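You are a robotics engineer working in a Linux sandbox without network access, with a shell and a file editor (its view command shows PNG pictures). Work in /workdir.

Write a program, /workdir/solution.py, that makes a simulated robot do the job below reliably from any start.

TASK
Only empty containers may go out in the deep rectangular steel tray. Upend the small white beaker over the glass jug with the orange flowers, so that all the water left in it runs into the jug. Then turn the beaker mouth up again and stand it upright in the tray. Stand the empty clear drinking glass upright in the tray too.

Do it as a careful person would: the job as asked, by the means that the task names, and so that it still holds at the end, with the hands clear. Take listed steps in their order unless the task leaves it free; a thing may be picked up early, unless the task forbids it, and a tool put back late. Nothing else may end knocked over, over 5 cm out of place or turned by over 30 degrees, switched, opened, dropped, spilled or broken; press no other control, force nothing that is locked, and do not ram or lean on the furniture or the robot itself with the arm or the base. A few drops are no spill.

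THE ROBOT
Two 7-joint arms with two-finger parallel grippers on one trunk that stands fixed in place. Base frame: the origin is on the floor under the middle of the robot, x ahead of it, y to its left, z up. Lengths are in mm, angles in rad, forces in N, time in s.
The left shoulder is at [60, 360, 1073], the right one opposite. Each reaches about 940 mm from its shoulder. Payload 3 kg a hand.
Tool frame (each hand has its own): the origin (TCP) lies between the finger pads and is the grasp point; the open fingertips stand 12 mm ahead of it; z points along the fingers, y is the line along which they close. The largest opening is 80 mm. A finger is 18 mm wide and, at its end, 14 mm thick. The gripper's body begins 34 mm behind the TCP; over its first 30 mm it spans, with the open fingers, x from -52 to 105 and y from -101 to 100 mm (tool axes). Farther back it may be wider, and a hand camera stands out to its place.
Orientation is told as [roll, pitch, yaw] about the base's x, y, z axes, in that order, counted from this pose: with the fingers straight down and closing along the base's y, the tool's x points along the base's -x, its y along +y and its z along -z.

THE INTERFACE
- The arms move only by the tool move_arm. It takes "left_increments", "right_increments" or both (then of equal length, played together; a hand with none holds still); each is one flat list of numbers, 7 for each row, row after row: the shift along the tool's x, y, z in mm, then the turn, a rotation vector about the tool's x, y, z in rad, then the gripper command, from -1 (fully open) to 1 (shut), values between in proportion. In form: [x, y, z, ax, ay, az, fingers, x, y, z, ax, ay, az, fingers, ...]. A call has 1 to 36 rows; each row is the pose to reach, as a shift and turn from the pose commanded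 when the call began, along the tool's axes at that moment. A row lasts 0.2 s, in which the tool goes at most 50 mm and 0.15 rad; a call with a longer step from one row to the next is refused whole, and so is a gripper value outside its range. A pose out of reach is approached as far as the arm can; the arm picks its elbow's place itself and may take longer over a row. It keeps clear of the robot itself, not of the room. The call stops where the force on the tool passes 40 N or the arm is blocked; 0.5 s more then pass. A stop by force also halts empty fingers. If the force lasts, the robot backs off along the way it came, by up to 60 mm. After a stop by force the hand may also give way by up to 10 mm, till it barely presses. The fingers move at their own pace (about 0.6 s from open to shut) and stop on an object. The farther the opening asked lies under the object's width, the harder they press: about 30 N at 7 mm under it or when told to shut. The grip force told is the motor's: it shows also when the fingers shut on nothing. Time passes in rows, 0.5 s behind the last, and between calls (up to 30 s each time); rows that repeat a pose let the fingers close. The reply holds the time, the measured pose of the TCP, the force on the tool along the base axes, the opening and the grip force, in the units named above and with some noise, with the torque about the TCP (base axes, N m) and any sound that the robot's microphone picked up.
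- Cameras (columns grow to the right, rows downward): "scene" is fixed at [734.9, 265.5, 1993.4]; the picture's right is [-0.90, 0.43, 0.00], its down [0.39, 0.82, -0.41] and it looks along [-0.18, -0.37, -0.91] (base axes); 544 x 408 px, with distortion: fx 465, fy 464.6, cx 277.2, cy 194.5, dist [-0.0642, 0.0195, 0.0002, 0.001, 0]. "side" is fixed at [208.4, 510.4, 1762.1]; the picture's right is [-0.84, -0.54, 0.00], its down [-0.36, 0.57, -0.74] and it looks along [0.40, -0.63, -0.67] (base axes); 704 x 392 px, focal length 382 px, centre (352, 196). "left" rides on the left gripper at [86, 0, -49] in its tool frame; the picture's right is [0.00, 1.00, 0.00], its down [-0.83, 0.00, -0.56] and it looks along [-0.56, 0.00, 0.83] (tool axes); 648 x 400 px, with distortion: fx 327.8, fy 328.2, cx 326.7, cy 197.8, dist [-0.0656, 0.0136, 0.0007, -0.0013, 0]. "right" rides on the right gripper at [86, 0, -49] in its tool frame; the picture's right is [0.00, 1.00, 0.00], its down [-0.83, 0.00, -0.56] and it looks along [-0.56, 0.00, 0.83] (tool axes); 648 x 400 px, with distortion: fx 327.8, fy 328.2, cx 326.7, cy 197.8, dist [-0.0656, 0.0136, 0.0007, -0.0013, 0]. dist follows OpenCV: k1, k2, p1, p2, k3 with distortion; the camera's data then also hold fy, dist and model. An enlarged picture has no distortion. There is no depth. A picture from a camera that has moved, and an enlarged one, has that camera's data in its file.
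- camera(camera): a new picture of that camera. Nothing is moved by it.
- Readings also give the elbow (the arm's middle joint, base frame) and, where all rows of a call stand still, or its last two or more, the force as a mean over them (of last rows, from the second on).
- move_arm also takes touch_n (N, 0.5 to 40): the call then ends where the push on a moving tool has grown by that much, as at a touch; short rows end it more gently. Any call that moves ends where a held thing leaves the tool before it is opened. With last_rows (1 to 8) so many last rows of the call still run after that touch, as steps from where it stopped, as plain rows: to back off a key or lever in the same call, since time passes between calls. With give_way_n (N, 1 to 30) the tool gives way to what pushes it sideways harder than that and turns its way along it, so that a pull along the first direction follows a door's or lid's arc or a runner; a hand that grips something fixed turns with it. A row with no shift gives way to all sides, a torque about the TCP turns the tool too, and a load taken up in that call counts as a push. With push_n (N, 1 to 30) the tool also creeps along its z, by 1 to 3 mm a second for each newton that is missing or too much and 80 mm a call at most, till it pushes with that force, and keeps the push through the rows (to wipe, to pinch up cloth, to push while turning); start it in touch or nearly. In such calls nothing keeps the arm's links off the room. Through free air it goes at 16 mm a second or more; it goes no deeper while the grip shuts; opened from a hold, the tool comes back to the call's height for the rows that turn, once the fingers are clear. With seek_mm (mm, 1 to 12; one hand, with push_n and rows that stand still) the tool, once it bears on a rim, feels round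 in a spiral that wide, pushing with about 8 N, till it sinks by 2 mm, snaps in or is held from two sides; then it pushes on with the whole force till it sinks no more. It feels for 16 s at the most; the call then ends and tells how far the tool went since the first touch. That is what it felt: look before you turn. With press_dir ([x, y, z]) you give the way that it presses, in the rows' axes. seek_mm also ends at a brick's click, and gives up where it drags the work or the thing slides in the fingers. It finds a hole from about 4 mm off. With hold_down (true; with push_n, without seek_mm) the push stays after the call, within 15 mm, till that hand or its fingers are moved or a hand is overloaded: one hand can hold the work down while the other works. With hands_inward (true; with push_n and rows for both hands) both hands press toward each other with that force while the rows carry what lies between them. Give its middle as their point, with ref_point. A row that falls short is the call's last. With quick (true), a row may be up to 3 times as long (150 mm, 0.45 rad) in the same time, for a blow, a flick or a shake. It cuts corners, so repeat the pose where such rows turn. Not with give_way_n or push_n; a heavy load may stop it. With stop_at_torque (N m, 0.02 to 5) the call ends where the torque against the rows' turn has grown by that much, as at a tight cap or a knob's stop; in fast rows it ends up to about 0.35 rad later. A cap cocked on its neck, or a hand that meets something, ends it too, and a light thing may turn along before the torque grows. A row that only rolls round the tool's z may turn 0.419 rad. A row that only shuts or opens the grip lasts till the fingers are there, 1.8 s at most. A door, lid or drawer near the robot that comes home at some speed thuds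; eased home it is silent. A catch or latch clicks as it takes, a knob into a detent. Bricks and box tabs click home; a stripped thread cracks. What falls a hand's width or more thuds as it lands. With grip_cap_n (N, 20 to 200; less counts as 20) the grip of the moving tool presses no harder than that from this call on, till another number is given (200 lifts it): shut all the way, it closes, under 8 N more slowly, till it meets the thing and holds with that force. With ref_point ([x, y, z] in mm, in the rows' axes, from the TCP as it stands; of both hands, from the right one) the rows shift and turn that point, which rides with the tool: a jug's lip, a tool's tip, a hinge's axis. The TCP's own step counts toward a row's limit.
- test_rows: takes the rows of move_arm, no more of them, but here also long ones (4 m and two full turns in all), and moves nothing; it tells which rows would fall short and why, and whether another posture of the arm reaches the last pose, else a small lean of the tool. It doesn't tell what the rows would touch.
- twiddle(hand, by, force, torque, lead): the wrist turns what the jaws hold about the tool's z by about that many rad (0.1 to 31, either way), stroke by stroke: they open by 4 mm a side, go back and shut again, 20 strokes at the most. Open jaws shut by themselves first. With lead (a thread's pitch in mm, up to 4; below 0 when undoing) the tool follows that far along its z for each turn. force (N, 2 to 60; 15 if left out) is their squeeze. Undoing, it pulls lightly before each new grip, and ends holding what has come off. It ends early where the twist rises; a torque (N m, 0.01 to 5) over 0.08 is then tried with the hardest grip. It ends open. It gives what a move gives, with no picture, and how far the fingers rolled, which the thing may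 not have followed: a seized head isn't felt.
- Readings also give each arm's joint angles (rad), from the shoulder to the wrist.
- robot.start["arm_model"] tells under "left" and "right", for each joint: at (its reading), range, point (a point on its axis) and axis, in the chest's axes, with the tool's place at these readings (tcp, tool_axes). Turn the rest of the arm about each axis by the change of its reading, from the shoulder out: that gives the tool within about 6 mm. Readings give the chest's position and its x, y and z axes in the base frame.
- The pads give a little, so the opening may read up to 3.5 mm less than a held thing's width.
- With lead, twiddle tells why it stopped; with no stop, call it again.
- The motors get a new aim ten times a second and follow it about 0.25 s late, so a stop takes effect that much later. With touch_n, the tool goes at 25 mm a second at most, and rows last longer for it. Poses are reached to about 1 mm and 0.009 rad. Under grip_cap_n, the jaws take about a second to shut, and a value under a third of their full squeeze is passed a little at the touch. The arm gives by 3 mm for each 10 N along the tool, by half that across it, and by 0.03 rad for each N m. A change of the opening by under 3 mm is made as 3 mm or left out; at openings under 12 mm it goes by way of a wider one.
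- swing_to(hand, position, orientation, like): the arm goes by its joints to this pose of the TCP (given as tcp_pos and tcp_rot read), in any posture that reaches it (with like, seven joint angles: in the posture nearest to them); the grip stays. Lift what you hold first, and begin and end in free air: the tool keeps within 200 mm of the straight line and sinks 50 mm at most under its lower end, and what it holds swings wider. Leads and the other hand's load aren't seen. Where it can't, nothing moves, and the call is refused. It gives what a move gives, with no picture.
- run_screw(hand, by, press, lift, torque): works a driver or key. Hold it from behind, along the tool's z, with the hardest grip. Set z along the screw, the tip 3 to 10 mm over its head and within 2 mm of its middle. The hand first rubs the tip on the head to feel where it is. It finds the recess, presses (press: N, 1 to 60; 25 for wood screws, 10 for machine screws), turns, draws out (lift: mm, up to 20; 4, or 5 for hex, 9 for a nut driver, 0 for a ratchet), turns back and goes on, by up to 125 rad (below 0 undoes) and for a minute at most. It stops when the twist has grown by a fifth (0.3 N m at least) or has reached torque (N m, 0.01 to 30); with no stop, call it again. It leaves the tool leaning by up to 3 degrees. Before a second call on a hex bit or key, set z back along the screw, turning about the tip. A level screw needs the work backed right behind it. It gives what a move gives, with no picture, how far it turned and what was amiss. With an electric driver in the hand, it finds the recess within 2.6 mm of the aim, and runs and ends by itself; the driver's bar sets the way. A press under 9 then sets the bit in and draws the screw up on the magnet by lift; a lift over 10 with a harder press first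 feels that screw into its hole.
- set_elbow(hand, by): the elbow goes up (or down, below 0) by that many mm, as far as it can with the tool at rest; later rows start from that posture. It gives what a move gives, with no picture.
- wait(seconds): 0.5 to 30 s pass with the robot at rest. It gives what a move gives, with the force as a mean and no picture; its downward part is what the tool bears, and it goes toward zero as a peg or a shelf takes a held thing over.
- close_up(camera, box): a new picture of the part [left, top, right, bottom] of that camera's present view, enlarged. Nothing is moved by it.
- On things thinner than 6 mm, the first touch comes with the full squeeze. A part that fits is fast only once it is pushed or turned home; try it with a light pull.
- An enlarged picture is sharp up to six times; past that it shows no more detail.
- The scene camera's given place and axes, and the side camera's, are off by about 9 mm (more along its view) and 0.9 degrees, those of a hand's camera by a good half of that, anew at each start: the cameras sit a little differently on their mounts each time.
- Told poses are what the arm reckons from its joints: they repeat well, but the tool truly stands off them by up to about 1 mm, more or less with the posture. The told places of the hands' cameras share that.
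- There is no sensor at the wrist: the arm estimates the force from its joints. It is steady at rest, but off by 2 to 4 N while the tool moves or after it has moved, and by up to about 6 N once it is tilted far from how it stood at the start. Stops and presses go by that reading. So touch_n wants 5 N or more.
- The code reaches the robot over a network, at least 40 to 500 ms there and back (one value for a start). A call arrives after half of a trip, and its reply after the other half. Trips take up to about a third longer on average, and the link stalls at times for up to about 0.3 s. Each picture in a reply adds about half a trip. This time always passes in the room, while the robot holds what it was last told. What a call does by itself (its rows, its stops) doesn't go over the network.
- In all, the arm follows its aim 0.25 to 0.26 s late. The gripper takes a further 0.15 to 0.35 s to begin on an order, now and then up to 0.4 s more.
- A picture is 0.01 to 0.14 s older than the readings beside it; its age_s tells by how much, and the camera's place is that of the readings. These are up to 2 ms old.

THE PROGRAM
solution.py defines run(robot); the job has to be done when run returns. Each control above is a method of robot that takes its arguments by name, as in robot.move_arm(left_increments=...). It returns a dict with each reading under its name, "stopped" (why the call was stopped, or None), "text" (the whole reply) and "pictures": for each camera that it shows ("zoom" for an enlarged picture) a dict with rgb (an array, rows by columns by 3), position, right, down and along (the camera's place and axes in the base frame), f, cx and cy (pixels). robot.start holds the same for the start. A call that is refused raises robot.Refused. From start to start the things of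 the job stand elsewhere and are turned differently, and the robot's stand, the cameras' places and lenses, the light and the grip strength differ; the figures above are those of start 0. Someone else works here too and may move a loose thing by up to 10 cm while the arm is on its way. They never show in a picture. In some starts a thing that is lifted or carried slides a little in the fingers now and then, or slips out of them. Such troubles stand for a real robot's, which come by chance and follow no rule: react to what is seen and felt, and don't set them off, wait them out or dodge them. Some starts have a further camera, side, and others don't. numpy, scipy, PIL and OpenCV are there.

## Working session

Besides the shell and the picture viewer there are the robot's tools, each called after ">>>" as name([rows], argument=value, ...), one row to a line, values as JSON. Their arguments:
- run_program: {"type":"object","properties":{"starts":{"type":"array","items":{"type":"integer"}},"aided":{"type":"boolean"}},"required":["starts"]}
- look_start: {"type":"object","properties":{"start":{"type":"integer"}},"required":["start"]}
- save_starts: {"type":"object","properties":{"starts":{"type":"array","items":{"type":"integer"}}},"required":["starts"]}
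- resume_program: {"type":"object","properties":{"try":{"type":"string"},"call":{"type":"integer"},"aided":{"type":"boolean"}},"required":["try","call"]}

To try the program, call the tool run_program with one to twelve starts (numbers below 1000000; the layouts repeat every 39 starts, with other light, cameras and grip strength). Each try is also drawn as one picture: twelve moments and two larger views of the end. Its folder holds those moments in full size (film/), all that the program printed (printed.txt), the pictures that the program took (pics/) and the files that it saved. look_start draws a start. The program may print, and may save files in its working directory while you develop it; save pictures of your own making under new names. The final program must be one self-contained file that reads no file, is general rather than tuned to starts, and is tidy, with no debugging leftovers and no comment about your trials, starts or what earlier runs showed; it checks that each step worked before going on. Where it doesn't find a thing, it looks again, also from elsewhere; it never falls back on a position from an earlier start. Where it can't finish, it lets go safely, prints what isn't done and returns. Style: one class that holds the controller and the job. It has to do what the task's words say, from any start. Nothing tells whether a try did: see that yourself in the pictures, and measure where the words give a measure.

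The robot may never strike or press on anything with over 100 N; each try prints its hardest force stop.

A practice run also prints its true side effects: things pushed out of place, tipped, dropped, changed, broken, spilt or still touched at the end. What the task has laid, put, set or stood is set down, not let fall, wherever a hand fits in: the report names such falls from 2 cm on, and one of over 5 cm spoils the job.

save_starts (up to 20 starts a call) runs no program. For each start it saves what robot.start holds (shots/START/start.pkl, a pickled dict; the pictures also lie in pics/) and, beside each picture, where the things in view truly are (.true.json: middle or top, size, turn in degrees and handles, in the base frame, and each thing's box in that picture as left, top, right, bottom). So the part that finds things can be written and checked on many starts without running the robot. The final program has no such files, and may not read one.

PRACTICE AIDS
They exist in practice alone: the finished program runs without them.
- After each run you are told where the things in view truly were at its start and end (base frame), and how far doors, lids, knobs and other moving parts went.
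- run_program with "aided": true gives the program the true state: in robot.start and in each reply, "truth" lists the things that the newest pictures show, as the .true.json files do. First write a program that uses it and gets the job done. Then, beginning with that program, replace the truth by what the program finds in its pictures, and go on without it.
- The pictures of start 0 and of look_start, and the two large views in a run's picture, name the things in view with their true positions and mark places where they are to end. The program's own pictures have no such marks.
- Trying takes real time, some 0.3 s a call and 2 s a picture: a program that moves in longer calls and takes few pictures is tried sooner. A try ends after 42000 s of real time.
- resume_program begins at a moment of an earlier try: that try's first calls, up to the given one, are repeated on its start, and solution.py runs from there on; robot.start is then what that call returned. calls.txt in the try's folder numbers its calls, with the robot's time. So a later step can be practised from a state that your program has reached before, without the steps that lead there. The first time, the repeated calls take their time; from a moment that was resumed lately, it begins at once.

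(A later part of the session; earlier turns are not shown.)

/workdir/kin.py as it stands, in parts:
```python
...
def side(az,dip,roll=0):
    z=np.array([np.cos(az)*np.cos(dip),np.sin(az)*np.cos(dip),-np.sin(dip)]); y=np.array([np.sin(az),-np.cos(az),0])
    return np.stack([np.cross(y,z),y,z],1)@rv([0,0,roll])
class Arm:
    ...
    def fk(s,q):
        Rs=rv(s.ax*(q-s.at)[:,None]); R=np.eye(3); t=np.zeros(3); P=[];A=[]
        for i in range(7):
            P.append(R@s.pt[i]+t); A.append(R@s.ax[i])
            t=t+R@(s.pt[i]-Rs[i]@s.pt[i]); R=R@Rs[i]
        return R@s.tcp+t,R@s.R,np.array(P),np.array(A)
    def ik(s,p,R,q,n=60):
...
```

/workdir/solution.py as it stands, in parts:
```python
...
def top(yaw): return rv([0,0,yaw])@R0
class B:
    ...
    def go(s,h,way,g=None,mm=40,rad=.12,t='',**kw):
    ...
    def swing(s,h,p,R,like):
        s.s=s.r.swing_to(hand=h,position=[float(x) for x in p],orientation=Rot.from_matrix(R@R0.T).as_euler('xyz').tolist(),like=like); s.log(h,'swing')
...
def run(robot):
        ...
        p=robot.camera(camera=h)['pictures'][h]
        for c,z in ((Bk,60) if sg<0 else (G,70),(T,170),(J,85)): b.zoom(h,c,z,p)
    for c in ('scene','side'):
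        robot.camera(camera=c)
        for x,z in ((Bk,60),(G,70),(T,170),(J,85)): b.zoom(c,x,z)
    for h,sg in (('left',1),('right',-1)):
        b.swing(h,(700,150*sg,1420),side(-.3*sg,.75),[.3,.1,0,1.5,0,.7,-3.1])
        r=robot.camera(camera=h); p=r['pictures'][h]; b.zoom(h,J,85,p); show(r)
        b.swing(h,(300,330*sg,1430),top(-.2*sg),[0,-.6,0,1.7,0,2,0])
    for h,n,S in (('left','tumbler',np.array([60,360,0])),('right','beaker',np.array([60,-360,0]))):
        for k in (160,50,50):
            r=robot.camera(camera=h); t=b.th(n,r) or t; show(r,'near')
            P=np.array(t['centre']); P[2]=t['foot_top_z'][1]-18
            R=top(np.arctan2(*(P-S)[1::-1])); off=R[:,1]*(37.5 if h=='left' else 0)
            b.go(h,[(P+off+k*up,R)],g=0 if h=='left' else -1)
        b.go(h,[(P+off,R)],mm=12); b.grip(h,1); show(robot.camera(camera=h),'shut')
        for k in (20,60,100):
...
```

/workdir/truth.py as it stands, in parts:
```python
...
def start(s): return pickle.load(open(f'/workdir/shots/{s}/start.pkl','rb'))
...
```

>>> run_program(starts=[0,2,5,7,14,19,22,23,27,30,36,37], aided=true)

```text
start 0: the program crashed; ended at 13 s after 21 calls; force stops 0; side effects: none; picture: runs/005_start0/film.png
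truly, at the start (base frame, mm): beaker of detergent middle [513.0, -121.0, 978.0], turned 5.0 degrees; glass jug middle [858.0, 60.0, 1023.0], turned -93.0 degrees; wash tray top [530.0, 121.0, 944.0], turned -179.0 degrees; tumbler middle [723.0, 78.0, 986.0], turned 164.0 degrees
truly, at the end (base frame, mm): beaker of detergent middle [513.0, -121.0, 978.0], turned 5.0 degrees; glass jug middle [858.0, 60.0, 1023.0], turned -93.0 degrees; wash tray top [530.0, 121.0, 944.0], turned -179.0 degrees; tumbler middle [723.0, 78.0, 986.0], turned 164.0 degrees
 1.5 [300.8, 330.2, 1428.5] q [0.307, -0.686, -0.077, 1.723, -0.058, 2.105, 0.012] F [0.1, 0.0, 0.5] w 80.0 0.2 None []
 5.3 [299.8, -329.0, 1429.5] q [0.311, -0.688, -0.077, 1.721, -0.054, 2.105, 0.021] F [-0.1, 2.5, -0.3] w 80.0 0.0 None []
Traceback (most recent call last):
  File "solution.py", line 54, in run
    b.swing(h,(700,150*sg,1420),side(-.3*sg,.75),[.3,.1,0,1.5,0,.7,-3.1])
    ~~~~~~~^^^^^^^^^^^^^^^^^^^^^^^^^^^^^^^^^^^^^^^^^^^^^^^^^^^^^^^^^^^^^^
  File "solution.py", line 31, in swing
    s.s=s.r.swing_to(hand=h,position=[float(x) for x in p],orientation=Rot.from_matrix(R@R0.T).as_euler('xyz').tolist(),like=like); s.log(h,'swing')
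        ~~~~~~~~~~~~^^^^^^^^^^^^^^^^^^^^^^^^^^^^^^^^^^^^^^^^^^^^^^^^^^^^^^^^^^^^^^^^^^^^^^^^^^^^^^^^^^^^^^^^^^^^^^^^^^^^^^^^^^^^^^
Refused: it found no way there; nothing moved

start 2: the program crashed; ended at 6 s after 21 calls; force stops 0; side effects: none; picture: runs/005_start2/film.png
truly, at the start (base frame, mm): beaker of detergent middle [551.0, -336.0, 978.0], turned -168.0 degrees; glass jug middle [878.0, 1.0, 1023.0], turned -79.0 degrees; wash tray top [622.0, 46.0, 944.0], turned 87.0 degrees; tumbler middle [688.0, 321.0, 986.0], turned 159.0 degrees
truly, at the end (base frame, mm): beaker of detergent middle [551.0, -336.0, 978.0], turned -168.0 degrees; glass jug middle [878.0, 1.0, 1023.0], turned -79.0 degrees; wash tray top [622.0, 46.0, 944.0], turned 87.0 degrees; tumbler middle [688.0, 321.0, 986.0], turned 159.0 degrees
 1.7 [299.5, 330.6, 1429.5] q [0.267, -0.686, -0.061, 1.719, -0.044, 2.105, -0.002] F [0.6, -1.6, -1.2] w 80.0 0.1 None []
 4.0 [299.7, -330.5, 1429.6] q [0.367, -0.689, -0.103, 1.717, -0.075, 2.112, 0.049] F [1.2, -0.9, -1.5] w 80.0 0.1 None []
Traceback (most recent call last):
  File "solution.py", line 54, in run
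    b.swing(h,(700,150*sg,1420),side(-.3*sg,.75),[.3,.1,0,1.5,0,.7,-3.1])
    ~~~~~~~^^^^^^^^^^^^^^^^^^^^^^^^^^^^^^^^^^^^^^^^^^^^^^^^^^^^^^^^^^^^^^
  File "solution.py", line 31, in swing
    s.s=s.r.swing_to(hand=h,position=[float(x) for x in p],orientation=Rot.from_matrix(R@R0.T).as_euler('xyz').tolist(),like=like); s.log(h,'swing')
        ~~~~~~~~~~~~^^^^^^^^^^^^^^^^^^^^^^^^^^^^^^^^^^^^^^^^^^^^^^^^^^^^^^^^^^^^^^^^^^^^^^^^^^^^^^^^^^^^^^^^^^^^^^^^^^^^^^^^^^^^^^
Refused: it found no way there; nothing moved

start 5: the program crashed; ended at 5 s after 21 calls; force stops 0; side effects: none; picture: runs/005_start5/film.png
truly, at the start (base frame, mm): beaker of detergent middle [562.0, -405.0, 978.0], turned -8.0 degrees; glass jug middle [855.0, -31.0, 1023.0], turned 177.0 degrees; wash tray top [581.0, -74.0, 944.0], turned -169.0 degrees; tumbler middle [572.0, 276.0, 986.0], turned -67.0 degrees
truly, at the end (base frame, mm): beaker of detergent middle [562.0, -405.0, 978.0], turned -8.0 degrees; glass jug middle [855.0, -31.0, 1023.0], turned 177.0 degrees; wash tray top [581.0, -74.0, 944.0], turned -169.0 degrees; tumbler middle [572.0, 276.0, 986.0], turned -67.0 degrees
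 1.8 [299.7, 329.7, 1429.8] q [0.391, -0.691, -0.113, 1.716, -0.079, 2.112, 0.068] F [-0.1, 0.8, 0.7] w 79.9 0.2 None []
 3.7 [299.7, -329.9, 1429.9] q [0.147, -0.682, -0.009, 1.717, -0.007, 2.105, -0.061] F [-0.7, 0.0, 1.6] w 79.9 0.0 None []
Traceback (most recent call last):
  File "solution.py", line 54, in run
    b.swing(h,(700,150*sg,1420),side(-.3*sg,.75),[.3,.1,0,1.5,0,.7,-3.1])
    ~~~~~~~^^^^^^^^^^^^^^^^^^^^^^^^^^^^^^^^^^^^^^^^^^^^^^^^^^^^^^^^^^^^^^
  File "solution.py", line 31, in swing
    s.s=s.r.swing_to(hand=h,position=[float(x) for x in p],orientation=Rot.from_matrix(R@R0.T).as_euler('xyz').tolist(),like=like); s.log(h,'swing')
        ~~~~~~~~~~~~^^^^^^^^^^^^^^^^^^^^^^^^^^^^^^^^^^^^^^^^^^^^^^^^^^^^^^^^^^^^^^^^^^^^^^^^^^^^^^^^^^^^^^^^^^^^^^^^^^^^^^^^^^^^^^
Refused: it found no way there; nothing moved

start 7: the program crashed; ended at 10 s after 21 calls; force stops 0; side effects: none; picture: runs/005_start7/film.png
truly, at the start (base frame, mm): beaker of detergent middle [488.0, -368.0, 978.0], turned -159.0 degrees; glass jug middle [753.0, 49.0, 1023.0], turned -79.0 degrees; wash tray top [492.0, -183.0, 944.0], turned -89.0 degrees; tumbler middle [534.0, 371.0, 986.0], turned -29.0 degrees; steel wash tray middle [492.0, -183.0, 977.0], turned -89.0 degrees
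truly, at the end (base frame, mm): beaker of detergent middle [488.0, -368.0, 978.0], turned -159.0 degrees; glass jug middle [753.0, 49.0, 1023.0], turned -79.0 degrees; wash tray top [492.0, -183.0, 944.0], turned -89.0 degrees; tumbler middle [534.0, 371.0, 986.0], turned -29.0 degrees
 2.0 [299.6, 330.0, 1429.3] q [0.538, -0.707, -0.173, 1.717, -0.122, 2.117, 0.141] F [-0.8, -0.4, -0.5] w 79.9 0.1 None []
 5.2 [300.6, -329.8, 1429.8] q [0.201, -0.681, -0.035, 1.717, -0.017, 2.105, -0.04] F [0.2, -0.9, -2.0] w 79.9 0.1 None []
Traceback (most recent call last):
  File "solution.py", line 54, in run
    b.swing(h,(700,150*sg,1420),side(-.3*sg,.75),[.3,.1,0,1.5,0,.7,-3.1])
    ~~~~~~~^^^^^^^^^^^^^^^^^^^^^^^^^^^^^^^^^^^^^^^^^^^^^^^^^^^^^^^^^^^^^^
  File "solution.py", line 31, in swing
    s.s=s.r.swing_to(hand=h,position=[float(x) for x in p],orientation=Rot.from_matrix(R@R0.T).as_euler('xyz').tolist(),like=like); s.log(h,'swing')
        ~~~~~~~~~~~~^^^^^^^^^^^^^^^^^^^^^^^^^^^^^^^^^^^^^^^^^^^^^^^^^^^^^^^^^^^^^^^^^^^^^^^^^^^^^^^^^^^^^^^^^^^^^^^^^^^^^^^^^^^^^^
Refused: it found no way there; nothing moved

start 14: the program crashed; ended at 11 s after 21 calls; force stops 0; side effects: none; picture: runs/005_start14/film.png
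truly, at the start (base frame, mm): beaker of detergent middle [347.0, -156.0, 978.0], turned 84.0 degrees; glass jug middle [867.0, -17.0, 1023.0], turned 178.0 degrees; wash tray top [526.0, -101.0, 944.0], turned 178.0 degrees; tumbler middle [350.0, 65.0, 986.0], turned -32.0 degrees
truly, at the end (base frame, mm): beaker of detergent middle [347.0, -156.0, 978.0], turned 84.0 degrees; glass jug middle [867.0, -17.0, 1023.0], turned 178.0 degrees; wash tray top [526.0, -101.0, 944.0], turned 178.0 degrees; tumbler middle [350.0, 65.0, 986.0], turned -32.0 degrees
 2.1 [300.0, 330.6, 1429.9] q [0.66, -0.719, -0.216, 1.712, -0.168, 2.131, 0.201] F [-0.1, 0.4, 0.5] w 80.1 0.1 None []
 5.3 [299.4, -330.0, 1429.1] q [0.562, -0.707, -0.18, 1.716, -0.134, 2.122, 0.152] F [-0.8, 1.0, 3.0] w 80.1 0.1 None []
Traceback (most recent call last):
  File "solution.py", line 54, in run
    b.swing(h,(700,150*sg,1420),side(-.3*sg,.75),[.3,.1,0,1.5,0,.7,-3.1])
    ~~~~~~~^^^^^^^^^^^^^^^^^^^^^^^^^^^^^^^^^^^^^^^^^^^^^^^^^^^^^^^^^^^^^^
  File "solution.py", line 31, in swing
    s.s=s.r.swing_to(hand=h,position=[float(x) for x in p],orientation=Rot.from_matrix(R@R0.T).as_euler('xyz').tolist(),like=like); s.log(h,'swing')
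        ~~~~~~~~~~~~^^^^^^^^^^^^^^^^^^^^^^^^^^^^^^^^^^^^^^^^^^^^^^^^^^^^^^^^^^^^^^^^^^^^^^^^^^^^^^^^^^^^^^^^^^^^^^^^^^^^^^^^^^^^^^
Refused: it found no way there; nothing moved

start 19: the program crashed; ended at 8 s after 21 calls; force stops 0; side effects: none; picture: runs/005_start19/film.png
truly, at the start (base frame, mm): beaker of detergent middle [675.0, -214.0, 978.0], turned 137.0 degrees; glass jug middle [920.0, 62.0, 1023.0], turned -90.0 degrees; wash tray top [694.0, 41.0, 944.0], turned 166.0 degrees; tumbler middle [553.0, 310.0, 986.0], turned 127.0 degrees
truly, at the end (base frame, mm): beaker of detergent middle [675.0, -214.0, 978.0], turned 137.0 degrees; glass jug middle [920.0, 62.0, 1023.0], turned -90.0 degrees; wash tray top [694.0, 41.0, 944.0], turned 166.0 degrees; tumbler middle [553.0, 310.0, 986.0], turned 127.0 degrees
 1.6 [300.3, 330.4, 1430.0] q [0.25, -0.686, -0.054, 1.719, -0.038, 2.103, -0.012] F [0.7, -0.8, 0.5] w 79.9 0.2 None []
 4.4 [299.3, -329.9, 1429.6] q [0.583, -0.71, -0.188, 1.714, -0.138, 2.124, 0.166] F [-0.6, -0.6, 0.1] w 79.9 0.1 None []
Traceback (most recent call last):
  File "solution.py", line 54, in run
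    b.swing(h,(700,150*sg,1420),side(-.3*sg,.75),[.3,.1,0,1.5,0,.7,-3.1])
    ~~~~~~~^^^^^^^^^^^^^^^^^^^^^^^^^^^^^^^^^^^^^^^^^^^^^^^^^^^^^^^^^^^^^^
  File "solution.py", line 31, in swing
    s.s=s.r.swing_to(hand=h,position=[float(x) for x in p],orientation=Rot.from_matrix(R@R0.T).as_euler('xyz').tolist(),like=like); s.log(h,'swing')
        ~~~~~~~~~~~~^^^^^^^^^^^^^^^^^^^^^^^^^^^^^^^^^^^^^^^^^^^^^^^^^^^^^^^^^^^^^^^^^^^^^^^^^^^^^^^^^^^^^^^^^^^^^^^^^^^^^^^^^^^^^^
Refused: it found no way there; nothing moved

start 22: the program crashed; ended at 12 s after 21 calls; force stops 0; side effects: none; picture: runs/005_start22/film.png
truly, at the start (base frame, mm): beaker of detergent middle [449.0, -368.0, 978.0], turned -82.0 degrees; glass jug middle [903.0, 105.0, 1023.0], turned 13.0 degrees; wash tray top [486.0, 50.0, 944.0], turned -62.0 degrees; tumbler middle [457.0, 364.0, 986.0], turned -52.0 degrees; steel wash tray middle [486.0, 50.0, 977.0], turned -62.0 degrees; empty clutch basket middle [640.0, -165.0, 966.0], turned -90.0 degrees
truly, at the end (base frame, mm): beaker of detergent middle [449.0, -368.0, 978.0], turned -82.0 degrees; glass jug middle [903.0, 105.0, 1023.0], turned 13.0 degrees; wash tray top [486.0, 50.0, 944.0], turned -62.0 degrees; tumbler middle [457.0, 364.0, 986.0], turned -52.0 degrees
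 2.4 [301.0, 330.2, 1430.5] q [0.127, -0.675, -0.003, 1.712, 0.002, 2.107, -0.077] F [-0.3, -0.7, 0.5] w 80.1 0.1 None []
 6.2 [299.9, -330.3, 1429.6] q [0.33, -0.688, -0.087, 1.717, -0.063, 2.108, 0.033] F [-0.9, -0.2, 0.0] w 80.1 0.0 None []
Traceback (most recent call last):
  File "solution.py", line 54, in run
    b.swing(h,(700,150*sg,1420),side(-.3*sg,.75),[.3,.1,0,1.5,0,.7,-3.1])
    ~~~~~~~^^^^^^^^^^^^^^^^^^^^^^^^^^^^^^^^^^^^^^^^^^^^^^^^^^^^^^^^^^^^^^
  File "solution.py", line 31, in swing
    s.s=s.r.swing_to(hand=h,position=[float(x) for x in p],orientation=Rot.from_matrix(R@R0.T).as_euler('xyz').tolist(),like=like); s.log(h,'swing')
        ~~~~~~~~~~~~^^^^^^^^^^^^^^^^^^^^^^^^^^^^^^^^^^^^^^^^^^^^^^^^^^^^^^^^^^^^^^^^^^^^^^^^^^^^^^^^^^^^^^^^^^^^^^^^^^^^^^^^^^^^^^
Refused: it found no way there; nothing moved

start 23: the program crashed; ended at 8 s after 21 calls; force stops 0; side effects: none; picture: runs/005_start23/film.png
truly, at the start (base frame, mm): beaker of detergent middle [690.0, -19.0, 978.0], turned 134.0 degrees; glass jug middle [837.0, 23.0, 1023.0], turned 171.0 degrees; wash tray top [517.0, 101.0, 944.0], turned 94.0 degrees; tumbler middle [621.0, 316.0, 986.0], turned 34.0 degrees
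truly, at the end (base frame, mm): beaker of detergent middle [690.0, -19.0, 978.0], turned 134.0 degrees; glass jug middle [837.0, 23.0, 1023.0], turned 171.0 degrees; wash tray top [517.0, 101.0, 944.0], turned 94.0 degrees; tumbler middle [621.0, 316.0, 986.0], turned 34.0 degrees
 1.4 [299.7, 330.3, 1429.4] q [0.286, -0.691, -0.07, 1.724, -0.047, 2.1, 0.009] F [-0.5, -2.4, -0.2] w 80.0 0.1 None []
 4.3 [299.5, -330.0, 1429.9] q [0.557, -0.707, -0.178, 1.716, -0.131, 2.121, 0.147] F [-1.0, 1.3, 0.5] w 80.0 0.1 None []
Traceback (most recent call last):
  File "solution.py", line 54, in run
    b.swing(h,(700,150*sg,1420),side(-.3*sg,.75),[.3,.1,0,1.5,0,.7,-3.1])
    ~~~~~~~^^^^^^^^^^^^^^^^^^^^^^^^^^^^^^^^^^^^^^^^^^^^^^^^^^^^^^^^^^^^^^
  File "solution.py", line 31, in swing
    s.s=s.r.swing_to(hand=h,position=[float(x) for x in p],orientation=Rot.from_matrix(R@R0.T).as_euler('xyz').tolist(),like=like); s.log(h,'swing')
        ~~~~~~~~~~~~^^^^^^^^^^^^^^^^^^^^^^^^^^^^^^^^^^^^^^^^^^^^^^^^^^^^^^^^^^^^^^^^^^^^^^^^^^^^^^^^^^^^^^^^^^^^^^^^^^^^^^^^^^^^^^
Refused: it found no way there; nothing moved

start 27: the program crashed; ended at 10 s after 21 calls; force stops 0; side effects: none; picture: runs/005_start27/film.png
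truly, at the start (base frame, mm): beaker of detergent middle [350.0, -318.0, 978.0], turned 134.0 degrees; glass jug middle [848.0, -52.0, 1023.0], turned 158.0 degrees; wash tray top [407.0, -115.0, 944.0], turned -94.0 degrees; tumbler middle [392.0, 331.0, 986.0], turned -23.0 degrees
truly, at the end (base frame, mm): beaker of detergent middle [350.0, -318.0, 978.0], turned 134.0 degrees; glass jug middle [848.0, -52.0, 1023.0], turned 158.0 degrees; wash tray top [407.0, -115.0, 944.0], turned -94.0 degrees; tumbler middle [392.0, 331.0, 986.0], turned -23.0 degrees
 2.1 [299.8, 329.2, 1430.1] q [0.438, -0.695, -0.129, 1.717, -0.094, 2.112, 0.086] F [0.3, -0.5, -0.6] w 80.1 0.0 None []
 4.9 [300.3, -328.9, 1429.5] q [0.138, -0.682, -0.005, 1.721, -0.002, 2.103, -0.065] F [0.8, 1.0, 0.2] w 80.1 0.1 None []
Traceback (most recent call last):
  File "solution.py", line 54, in run
    b.swing(h,(700,150*sg,1420),side(-.3*sg,.75),[.3,.1,0,1.5,0,.7,-3.1])
    ~~~~~~~^^^^^^^^^^^^^^^^^^^^^^^^^^^^^^^^^^^^^^^^^^^^^^^^^^^^^^^^^^^^^^
  File "solution.py", line 31, in swing
    s.s=s.r.swing_to(hand=h,position=[float(x) for x in p],orientation=Rot.from_matrix(R@R0.T).as_euler('xyz').tolist(),like=like); s.log(h,'swing')
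        ~~~~~~~~~~~~^^^^^^^^^^^^^^^^^^^^^^^^^^^^^^^^^^^^^^^^^^^^^^^^^^^^^^^^^^^^^^^^^^^^^^^^^^^^^^^^^^^^^^^^^^^^^^^^^^^^^^^^^^^^^^
Refused: it found no way there; nothing moved

start 30: the program crashed; ended at 8 s after 21 calls; force stops 0; side effects: none; picture: runs/005_start30/film.png
truly, at the start (base frame, mm): beaker of detergent middle [693.0, -386.0, 978.0], turned -34.0 degrees; glass jug middle [909.0, -32.0, 1023.0], turned -96.0 degrees; wash tray top [618.0, -44.0, 944.0], turned 102.0 degrees; tumbler middle [605.0, 413.0, 986.0], turned -94.0 degrees; steel wash tray middle [618.0, -44.0, 977.0], turned 102.0 degrees
truly, at the end (base frame, mm): beaker of detergent middle [693.0, -386.0, 978.0], turned -34.0 degrees; glass jug middle [909.0, -32.0, 1023.0], turned -96.0 degrees; wash tray top [618.0, -44.0, 944.0], turned 102.0 degrees; tumbler middle [605.0, 413.0, 986.0], turned -94.0 degrees
 2.0 [299.9, 330.2, 1429.4] q [0.311, -0.688, -0.079, 1.719, -0.056, 2.107, 0.021] F [0.5, -1.0, -0.6] w 80.1 0.0 None []
 4.8 [299.2, -329.8, 1429.8] q [0.229, -0.684, -0.045, 1.719, -0.028, 2.107, -0.019] F [-1.8, 1.7, -0.1] w 80.1 0.1 None []
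Traceback (most recent call last):
  File "solution.py", line 54, in run
    b.swing(h,(700,150*sg,1420),side(-.3*sg,.75),[.3,.1,0,1.5,0,.7,-3.1])
    ~~~~~~~^^^^^^^^^^^^^^^^^^^^^^^^^^^^^^^^^^^^^^^^^^^^^^^^^^^^^^^^^^^^^^
  File "solution.py", line 31, in swing
    s.s=s.r.swing_to(hand=h,position=[float(x) for x in p],orientation=Rot.from_matrix(R@R0.T).as_euler('xyz').tolist(),like=like); s.log(h,'swing')
        ~~~~~~~~~~~~^^^^^^^^^^^^^^^^^^^^^^^^^^^^^^^^^^^^^^^^^^^^^^^^^^^^^^^^^^^^^^^^^^^^^^^^^^^^^^^^^^^^^^^^^^^^^^^^^^^^^^^^^^^^^^
Refused: it found no way there; nothing moved

start 36: the program crashed; ended at 6 s after 21 calls; force stops 0; side effects: none; picture: runs/005_start36/film.png
truly, at the start (base frame, mm): beaker of detergent middle [357.0, -271.0, 978.0], turned -131.0 degrees; glass jug middle [632.0, -112.0, 1023.0], turned -62.0 degrees; wash tray top [388.0, -118.0, 944.0], turned 180.0 degrees; tumbler middle [317.0, 165.0, 986.0], turned -21.0 degrees
truly, at the end (base frame, mm): beaker of detergent middle [357.0, -271.0, 978.0], turned -131.0 degrees; glass jug middle [632.0, -112.0, 1023.0], turned -62.0 degrees; wash tray top [388.0, -118.0, 944.0], turned 180.0 degrees; tumbler middle [317.0, 165.0, 986.0], turned -21.0 degrees
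 2.0 [300.2, 330.1, 1430.1] q [0.454, -0.695, -0.14, 1.714, -0.099, 2.115, 0.098] F [-1.3, 0.8, -1.1] w 80.0 0.1 None []
 4.0 [299.5, -329.5, 1429.7] q [0.11, -0.682, 0.009, 1.719, 0.002, 2.105, -0.082] F [0.2, 1.3, -1.7] w 80.0 0.1 None []
Traceback (most recent call last):
  File "solution.py", line 54, in run
    b.swing(h,(700,150*sg,1420),side(-.3*sg,.75),[.3,.1,0,1.5,0,.7,-3.1])
    ~~~~~~~^^^^^^^^^^^^^^^^^^^^^^^^^^^^^^^^^^^^^^^^^^^^^^^^^^^^^^^^^^^^^^
  File "solution.py", line 31, in swing
    s.s=s.r.swing_to(hand=h,position=[float(x) for x in p],orientation=Rot.from_matrix(R@R0.T).as_euler('xyz').tolist(),like=like); s.log(h,'swing')
        ~~~~~~~~~~~~^^^^^^^^^^^^^^^^^^^^^^^^^^^^^^^^^^^^^^^^^^^^^^^^^^^^^^^^^^^^^^^^^^^^^^^^^^^^^^^^^^^^^^^^^^^^^^^^^^^^^^^^^^^^^^
Refused: it found no way there; nothing moved

start 37: the program crashed; ended at 8 s after 21 calls; force stops 0; side effects: none; picture: runs/005_start37/film.png
truly, at the start (base frame, mm): beaker of detergent middle [478.0, -44.0, 978.0], turned 154.0 degrees; glass jug middle [904.0, 95.0, 1023.0], turned -174.0 degrees; wash tray top [583.0, 195.0, 944.0], turned 18.0 degrees; tumbler middle [512.0, 443.0, 986.0], turned 25.0 degrees
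truly, at the end (base frame, mm): beaker of detergent middle [478.0, -44.0, 978.0], turned 154.0 degrees; glass jug middle [904.0, 95.0, 1023.0], turned -174.0 degrees; wash tray top [583.0, 195.0, 944.0], turned 18.0 degrees; tumbler middle [512.0, 443.0, 986.0], turned 25.0 degrees
 1.2 [299.5, 330.3, 1430.3] q [0.225, -0.682, -0.042, 1.717, -0.031, 2.105, -0.024] F [-0.7, 0.1, 1.3] w 80.1 0.0 None []
 4.5 [300.0, -329.6, 1429.6] q [0.648, -0.717, -0.211, 1.712, -0.164, 2.128, 0.204] F [-1.5, 1.6, -0.6] w 80.1 0.1 None []
Traceback (most recent call last):
  File "solution.py", line 54, in run
    b.swing(h,(700,150*sg,1420),side(-.3*sg,.75),[.3,.1,0,1.5,0,.7,-3.1])
    ~~~~~~~^^^^^^^^^^^^^^^^^^^^^^^^^^^^^^^^^^^^^^^^^^^^^^^^^^^^^^^^^^^^^^
  File "solution.py", line 31, in swing
    s.s=s.r.swing_to(hand=h,position=[float(x) for x in p],orientation=Rot.from_matrix(R@R0.T).as_euler('xyz').tolist(),like=like); s.log(h,'swing')
        ~~~~~~~~~~~~^^^^^^^^^^^^^^^^^^^^^^^^^^^^^^^^^^^^^^^^^^^^^^^^^^^^^^^^^^^^^^^^^^^^^^^^^^^^^^^^^^^^^^^^^^^^^^^^^^^^^^^^^^^^^^
Refused: it found no way there; nothing moved
```

```bash
cd /workdir && python3 -c "
from kin import *; from truth import *
np.set_printoptions(precision=2,suppress=True,linewidth=200)
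a=Arm(start(0),'left')
for p,d in (((700,150,1420),.75),((680,150,1400),.6),((650,170,1380),.75)):
  q,ok=a.ik(np.array(p),side(-.3,d),[.3,.1,0,1.5,0,.7,-3.1]);print(q,ok,a.fk(q)[2].round())
"
python3 - <<'E'
s=open('/workdir/solution.py').read()
s=s.replace("""        b.swing(h,(700,150*sg,1420),side(-.3*sg,.75),[.3,.1,0,1.5,0,.7,-3.1])
""","""        for p,d in (((650,170*sg,1380),.75),((500,250*sg,1380),.75)):
            try: b.swing(h,p,side(-.3*sg,d),[.3,.1,0,1.5,0,.7,-3.1])
            except robot.Refused as e: print(p,e); continue
            b.go(h,[((700,150*sg,1420),side(-.3*sg,.75))]); break
        else: b.go(h,[((500,250*sg,1420),side(-.3*sg,1.1,-1.57*sg)),((700,150*sg,1420),side(-.3*sg,.75))])
""").replace("b.swing(h,(300,330*sg,1430),top(-.2*sg),[0,-.6,0,1.7,0,2,0])","b.go(h,[((500,250*sg,1420),side(-.3*sg,1.1,-1.57*sg)),((300,330*sg,1430),top(-.2*sg))])")
s+="    print(' '*3000)\n"
open('/workdir/solution.py','w').write(s)
E
```

```text
[ 0.31  0.01  0.01  1.5  -0.02  0.82 -3.11] True [[  60.  360. 1073.]
 [  60.  360. 1073.]
 [  62.  359. 1389.]
 [ 140.  333. 1389.]
 [ 499.  215. 1497.]
 [ 499.  215. 1497.]
 [ 630.  172. 1488.]]
[ 0.32 -0.12  0.01  1.78 -0.04  0.51 -3.09] True [[  60.  360. 1073.]
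 [  60.  360. 1073.]
 [  24.  372. 1387.]
 [ 102.  345. 1397.]
 [ 471.  220. 1444.]
 [ 471.  220. 1444.]
 [ 601.  174. 1456.]]
[ 0.31 -0.19  0.01  1.83 -0.01  0.69 -3.12] True [[  60.  360. 1073.]
 [  60.  360. 1073.]
 [   2.  378. 1383.]
 [  79.  353. 1399.]
 [ 448.  234. 1457.]
 [ 448.  234. 1457.]
 [ 580.  192. 1448.]]
```

>>> run_program(starts=[2], aided=true)

```text
start 2: the program ran to its end; ended at 87 s after 71 calls; force stops 0; side effects: none; picture: runs/006_start2/film.png
truly, at the start (base frame, mm): beaker of detergent middle [551.0, -336.0, 978.0], turned -168.0 degrees; glass jug middle [878.0, 1.0, 1023.0], turned -79.0 degrees; wash tray top [622.0, 46.0, 944.0], turned 87.0 degrees; tumbler middle [688.0, 321.0, 986.0], turned 159.0 degrees
truly, at the end (base frame, mm): beaker of detergent middle [552.0, -335.0, 978.0], turned -168.0 degrees; glass jug middle [878.0, 1.0, 1023.0], turned -79.0 degrees; wash tray top [622.0, 46.0, 944.0], turned 87.0 degrees; tumbler middle [626.0, 94.0, 990.0], turned 138.0 degrees
truly, parts that move: parts scale tare button slides from 0 (shut) to 2 (open) mm: -0 at the start, -0 to -0 on the way, -0 at the end
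```

```bash
cd /workdir; cut -c1-210 runs/006*/printed.txt
```

```text
 1.6 [300.4, 329.9, 1429.1] q [0.269, -0.686, -0.059, 1.721, -0.047, 2.103, -0.002] F [0.6, -2.3, 0.3] w 80.0 0.1 None []
 4.0 [299.5, -329.6, 1430.2] q [0.367, -0.688, -0.101, 1.714, -0.073, 2.114, 0.051] F [0.7, -2.0, -0.3] w 80.0 0.1 None []
swing 10.8 [650.1, 169.6, 1379.8] q [0.515, -0.197, -0.182, 1.827, -0.075, 0.689, -3.081] F [0.0, 0.0, -1.3] w 80.0 0.1 None []
 11.8 [700.1, 150.6, 1420.3] q [0.513, 0.007, -0.195, 1.494, -0.023, 0.819, -3.115] F [0.1, -0.8, -0.9] w 80.0 0.1 None []
 [('beaker', [551.0, -336.0, 978.0], 0), ('glass ', [878.0, 1.0, 1023.0], 0), ('wash t', [622.0, 46.0, 944.0], None), ('tumble', [688.0, 321.0, 986.0], 0)]
 18.5 [299.9, 329.3, 1428.4] q [-0.122, -0.693, 0.105, 1.724, 0.075, 2.105, -0.201] F [2.9, -2.4, -0.7] w 80.0 0.1 None []
swing 23.5 [649.9, -169.9, 1380.2] q [0.539, -0.199, -0.202, 1.829, -0.086, 0.688, -3.077] F [-1.1, 0.5, 2.8] w 80.0 0.1 None []
 25.2 [699.5, -151.1, 1420.2] q [0.538, 0.003, -0.222, 1.499, -0.014, 0.819, -3.119] F [-0.8, 0.9, 1.4] w 80.0 0.1 None []
 [('beaker', [551.0, -336.0, 978.0], 0), ('glass ', [878.0, 1.0, 1023.0], 0), ('wash t', [622.0, 46.0, 944.0], None), ('tumble', [688.0, 321.0, 986.0], 0)]
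 32.7 [300.4, -328.6, 1428.5] q [-0.112, -0.691, 0.099, 1.724, 0.075, 2.101, -0.195] F [-0.2, -0.2, -0.9] w 80.0 0.0 None []
near [('beaker', [551.0, -336.0, 978.0], 0), ('glass ', [878.0, 1.0, 1023.0], 0), ('wash t', [622.0, 46.0, 944.0], None), ('tumble', [688.0, 321.0, 986.0], 0)]
 35.8 [690.7, 357.7, 1175.6] q [-0.136, 0.229, 0.157, 1.506, -0.028, 1.41, -0.04] F [0.8, -1.6, 0.1] w 40.0 0.1 None []
near [('beaker', [551.0, -336.0, 978.0], 0), ('glass ', [878.0, 1.0, 1023.0], 0), ('wash t', [622.0, 46.0, 944.0], None), ('tumble', [688.0, 321.0, 986.0], 0), ('hardwo', [935.0, 401.0, 946.0], 0), ('white ', [
 37.2 [690.8, 358.1, 1063.5] q [-0.131, 0.26, 0.148, 1.751, -0.044, 1.134, -0.031] F [-0.6, -1.4, 0.1] w 40.0 0.1 None []
near [('beaker', [551.0, -336.0, 978.0], 0), ('glass ', [878.0, 1.0, 1023.0], 0), ('wash t', [622.0, 46.0, 944.0], None), ('tumble', [688.0, 321.0, 986.0], 0), ('hardwo', [935.0, 401.0, 946.0], 0), ('white ', [
 38.1 [690.9, 359.1, 1064.4] q [-0.131, 0.258, 0.148, 1.749, -0.042, 1.136, -0.033] F [0.7, -2.5, -0.3] w 40.0 0.0 None []
 39.7 [690.4, 358.3, 1013.8] q [-0.127, 0.3, 0.143, 1.822, -0.051, 1.021, -0.026] F [0.5, -0.6, 1.2] w 40.0 0.0 None []
grip 41.3 [690.3, 358.2, 1015.2] q [-0.133, 0.3, 0.145, 1.82, -0.038, 1.023, -0.037] F [1.1, -2.0, 1.4] w 5.0 26.4 None [('left_mean force', [0.75, -1.69, 1.51]), ('right_mean force', [-1.2, -1.52, -0.24])]
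shut [('beaker', [551.0, -336.0, 978.0], 0), ('glass ', [878.0, 1.0, 1023.0], 0), ('wash t', [622.0, 46.0, 944.0], None), ('tumble', [688.0, 322.0, 987.0], 1), ('hardwo', [935.0, 401.0, 946.0], 0), ('white ', [
 43.0 [690.2, 357.1, 1032.6] q [-0.122, 0.283, 0.143, 1.798, -0.058, 1.066, -0.019] F [0.0, -1.1, -3.8] w 4.7 25.8 None []
lift [('beaker', [551.0, -336.0, 978.0], 0), ('glass ', [878.0, 1.0, 1023.0], 0), ('wash t', [622.0, 46.0, 944.0], None), ('tumble', [688.0, 322.0, 1003.0], 4), ('hardwo', [935.0, 401.0, 946.0], 0), ('white ', 
 44.1 [691.1, 359.1, 1073.9] q [-0.127, 0.251, 0.143, 1.731, -0.037, 1.161, -0.028] F [0.8, -0.9, -4.0] w 4.7 26.6 None []
lift [('beaker', [551.0, -336.0, 978.0], 0), ('glass ', [878.0, 1.0, 1023.0], 0), ('wash t', [622.0, 46.0, 944.0], None), ('tumble', [689.0, 324.0, 1044.0], 3), ('hardwo', [935.0, 401.0, 946.0], 0), ('white ', 
 46.1 [689.9, 359.2, 1113.6] q [-0.126, 0.229, 0.143, 1.662, -0.035, 1.255, -0.038] F [1.5, -0.4, -2.7] w 4.7 26.5 None []
lift [('beaker', [551.0, -336.0, 978.0], 0), ('glass ', [878.0, 1.0, 1023.0], 0), ('wash t', [622.0, 46.0, 944.0], None), ('tumble', [688.0, 324.0, 1084.0], 3), ('hardwo', [935.0, 401.0, 946.0], 0), ('white ', 
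 48.7 [639.7, 124.5, 1113.9] q [0.099, 0.222, 0.318, 1.682, -0.075, 1.246, -0.016] F [1.5, -0.2, -2.3] w 4.7 25.7 None []
over [('beaker', [551.0, -336.0, 978.0], 0), ('glass ', [878.0, 1.0, 1023.0], 0), ('wash t', [622.0, 46.0, 944.0], None), ('tumble', [624.0, 92.0, 1084.0], 3), ('steel ', [622.0, 46.0, 977.0], 0), ('white ', [9
 50.6 [640.6, 125.4, 1032.3] q [0.051, 0.284, 0.367, 1.815, -0.113, 1.061, 0.016] F [0.4, -0.9, -1.9] w 4.7 25.7 None []
 53.3 [640.4, 123.8, 1020.7] q [0.051, 0.298, 0.365, 1.827, -0.11, 1.037, 0.014] F [-0.2, -1.7, -1.2] w 4.7 25.8 stopped in row 11 (left hand): the force on the tool changed by as much as was asked; the command
down [('beaker', [551.0, -336.0, 978.0], 0), ('glass ', [878.0, 1.0, 1023.0], 0), ('wash t', [622.0, 46.0, 944.0], None), ('tumble', [625.0, 92.0, 991.0], 3), ('steel ', [622.0, 46.0, 977.0], 0), ('white ', [91
grip 54.7 [640.2, 124.7, 1020.0] q [0.056, 0.298, 0.361, 1.829, -0.124, 1.038, 0.023] F [1.1, -0.7, 0.5] w 23.6 0.2 None [('left_mean force', [0.57, -1.25, 0.02]), ('right_mean force', [-0.94, -1.47, -0.72])]
 56.5 [640.2, 124.5, 1168.1] q [0.061, 0.22, 0.368, 1.55, -0.082, 1.388, -0.007] F [-0.7, -2.0, -2.4] w 23.6 0.1 None []
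end [('beaker', [551.0, -336.0, 978.0], 0), ('glass ', [878.0, 1.0, 1023.0], 0), ('wash t', [622.0, 46.0, 944.0], None), ('tumble', [626.0, 94.0, 990.0], 0), ('steel ', [622.0, 46.0, 977.0], 0), ('white ', [918
 59.8 [300.4, 362.5, 1398.8] q [-0.12, -0.754, 0.045, 1.859, 0.038, 2.03, -0.073] F [-0.5, -0.3, -1.0] w 23.6 0.1 None []
near [('beaker', [551.0, -336.0, 978.0], 0), ('glass ', [878.0, 1.0, 1023.0], 0), ('wash t', [622.0, 46.0, 944.0], None), ('tumble', [626.0, 94.0, 990.0], 0)]
 62.5 [550.3, -335.5, 1156.6] q [-0.154, -0.22, 0.187, 2.089, 0.042, 1.272, -0.031] F [-1.6, -0.4, -0.3] w 80.0 0.0 None []
near [('beaker', [551.0, -336.0, 978.0], 0), ('glass ', [878.0, 1.0, 1023.0], 0), ('wash t', [622.0, 46.0, 944.0], None), ('tumble', [626.0, 94.0, 990.0], 0), ('cork-l', [830.0, -340.0, 942.0], 0), ('plasti', [
 63.8 [551.3, -336.1, 1047.7] q [-0.147, -0.141, 0.19, 2.292, 0.031, 0.988, -0.024] F [-1.3, -0.2, 0.0] w 80.0 0.1 None []
near [('beaker', [551.0, -336.0, 978.0], 0), ('glass ', [878.0, 1.0, 1023.0], 0), ('wash t', [622.0, 46.0, 944.0], None), ('tumble', [626.0, 94.0, 990.0], 0), ('cork-l', [830.0, -340.0, 942.0], 0), ('empty ', [
 64.8 [551.3, -336.4, 1046.8] q [-0.147, -0.14, 0.19, 2.293, 0.031, 0.984, -0.024] F [-0.7, 0.0, -0.4] w 80.0 0.2 None []
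 66.4 [550.9, -335.5, 996.2] q [-0.143, -0.07, 0.192, 2.358, 0.017, 0.853, -0.012] F [-1.8, -2.4, -0.8] w 80.0 0.1 None []
grip 68.2 [551.0, -335.7, 996.5] q [-0.143, -0.072, 0.192, 2.36, 0.023, 0.852, -0.017] F [-1.6, -0.9, -0.4] w 56.1 26.2 None [('left_mean force', [0.35, -0.75, -0.99]), ('right_mean force', [-1.62, -1.72, -0.53
shut [('beaker', [551.0, -335.0, 978.0], 0), ('glass ', [878.0, 1.0, 1023.0], 0), ('wash t', [622.0, 46.0, 944.0], None), ('tumble', [626.0, 94.0, 990.0], 0), ('cork-l', [830.0, -340.0, 942.0], 0), ('empty ', [
 69.4 [551.1, -336.6, 1017.1] q [-0.143, -0.103, 0.187, 2.335, 0.03, 0.906, -0.024] F [0.2, -2.4, -1.4] w 56.1 26.5 None []
lift [('beaker', [551.0, -336.0, 998.0], 1), ('glass ', [878.0, 1.0, 1023.0], 0), ('wash t', [622.0, 46.0, 944.0], None), ('tumble', [626.0, 94.0, 990.0], 0), ('cork-l', [830.0, -340.0, 942.0], 0), ('empty ', [
 70.4 [550.9, -335.5, 1057.0] q [-0.14, -0.152, 0.185, 2.279, 0.028, 1.014, -0.021] F [0.2, -0.1, -2.9] w 56.1 26.0 None []
lift [('beaker', [551.0, -335.0, 1038.0], 0), ('glass ', [878.0, 1.0, 1023.0], 0), ('wash t', [622.0, 46.0, 944.0], None), ('tumble', [626.0, 94.0, 990.0], 0), ('cork-l', [830.0, -340.0, 942.0], 0), ('empty ', 
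 71.6 [550.9, -335.4, 1097.0] q [-0.138, -0.19, 0.18, 2.213, 0.033, 1.115, -0.024] F [-0.9, -1.2, -1.8] w 56.1 26.5 None []
lift [('beaker', [551.0, -335.0, 1078.0], 0), ('glass ', [878.0, 1.0, 1023.0], 0), ('wash t', [622.0, 46.0, 944.0], None), ('tumble', [626.0, 94.0, 990.0], 0), ('cork-l', [830.0, -340.0, 942.0], 0), ('empty ', 
 73.0 [630.7, -286.1, 1097.6] q [-0.094, 0.066, 0.229, 1.92, -0.012, 1.157, 0.087] F [-1.4, -0.7, -0.9] w 56.1 26.2 None []
 [('beaker', [630.0, -285.0, 1079.0], 0), ('glass ', [878.0, 1.0, 1023.0], 0), ('wash t', [622.0, 46.0, 944.0], None), ('tumble', [626.0, 94.0, 990.0], 0), ('cork-l', [830.0, -340.0, 942.0], 0), ('empty ', [840
 74.5 [551.0, -336.2, 1092.8] q [-0.134, -0.185, 0.173, 2.218, 0.04, 1.107, -0.031] F [-1.6, -0.6, -0.8] w 56.1 25.9 None []
over [('beaker', [551.0, -335.0, 1074.0], 0), ('glass ', [878.0, 1.0, 1023.0], 0), ('wash t', [622.0, 46.0, 944.0], None), ('tumble', [626.0, 94.0, 990.0], 0), ('cork-l', [830.0, -340.0, 942.0], 0), ('empty ', 
 76.4 [551.4, -336.1, 1011.2] q [-0.129, -0.093, 0.176, 2.34, 0.026, 0.892, -0.021] F [-2.1, -0.9, 0.2] w 56.1 25.7 None []
 79.4 [551.8, -335.9, 996.4] q [-0.129, -0.07, 0.178, 2.358, 0.01, 0.852, -0.007] F [-0.3, -2.3, -0.5] w 56.1 25.4 stopped in row 12 (right hand): the force on the tool changed by as much as was asked; the comm
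down [('beaker', [552.0, -335.0, 978.0], 0), ('glass ', [878.0, 1.0, 1023.0], 0), ('wash t', [622.0, 46.0, 944.0], None), ('tumble', [626.0, 94.0, 990.0], 0), ('cork-l', [830.0, -340.0, 942.0], 0), ('empty ', [
grip 80.6 [551.8, -335.9, 996.4] q [-0.129, -0.07, 0.178, 2.358, 0.01, 0.852, -0.009] F [-0.5, -2.2, -0.5] w 72.0 0.0 None [('left_mean force', [0.09, -0.86, -0.87]), ('right_mean force', [-0.49, -2.17, -0.47])
 83.3 [550.2, -336.0, 1146.8] q [-0.122, -0.222, 0.157, 2.119, 0.038, 1.239, -0.024] F [-0.6, -0.2, -0.4] w 72.0 0.0 None []
end [('beaker', [552.0, -335.0, 978.0], 0), ('glass ', [878.0, 1.0, 1023.0], 0), ('wash t', [622.0, 46.0, 944.0], None), ('tumble', [626.0, 94.0, 990.0], 0), ('cork-l', [830.0, -340.0, 942.0], 0), ('plasti', [6
 86.6 [299.9, -360.0, 1400.4] q [-0.115, -0.749, 0.047, 1.852, 0.037, 2.037, -0.066] F [0.4, 0.1, -1.4] w 72.0 0.1 None []
                                                                                                                                                                                                                  
```

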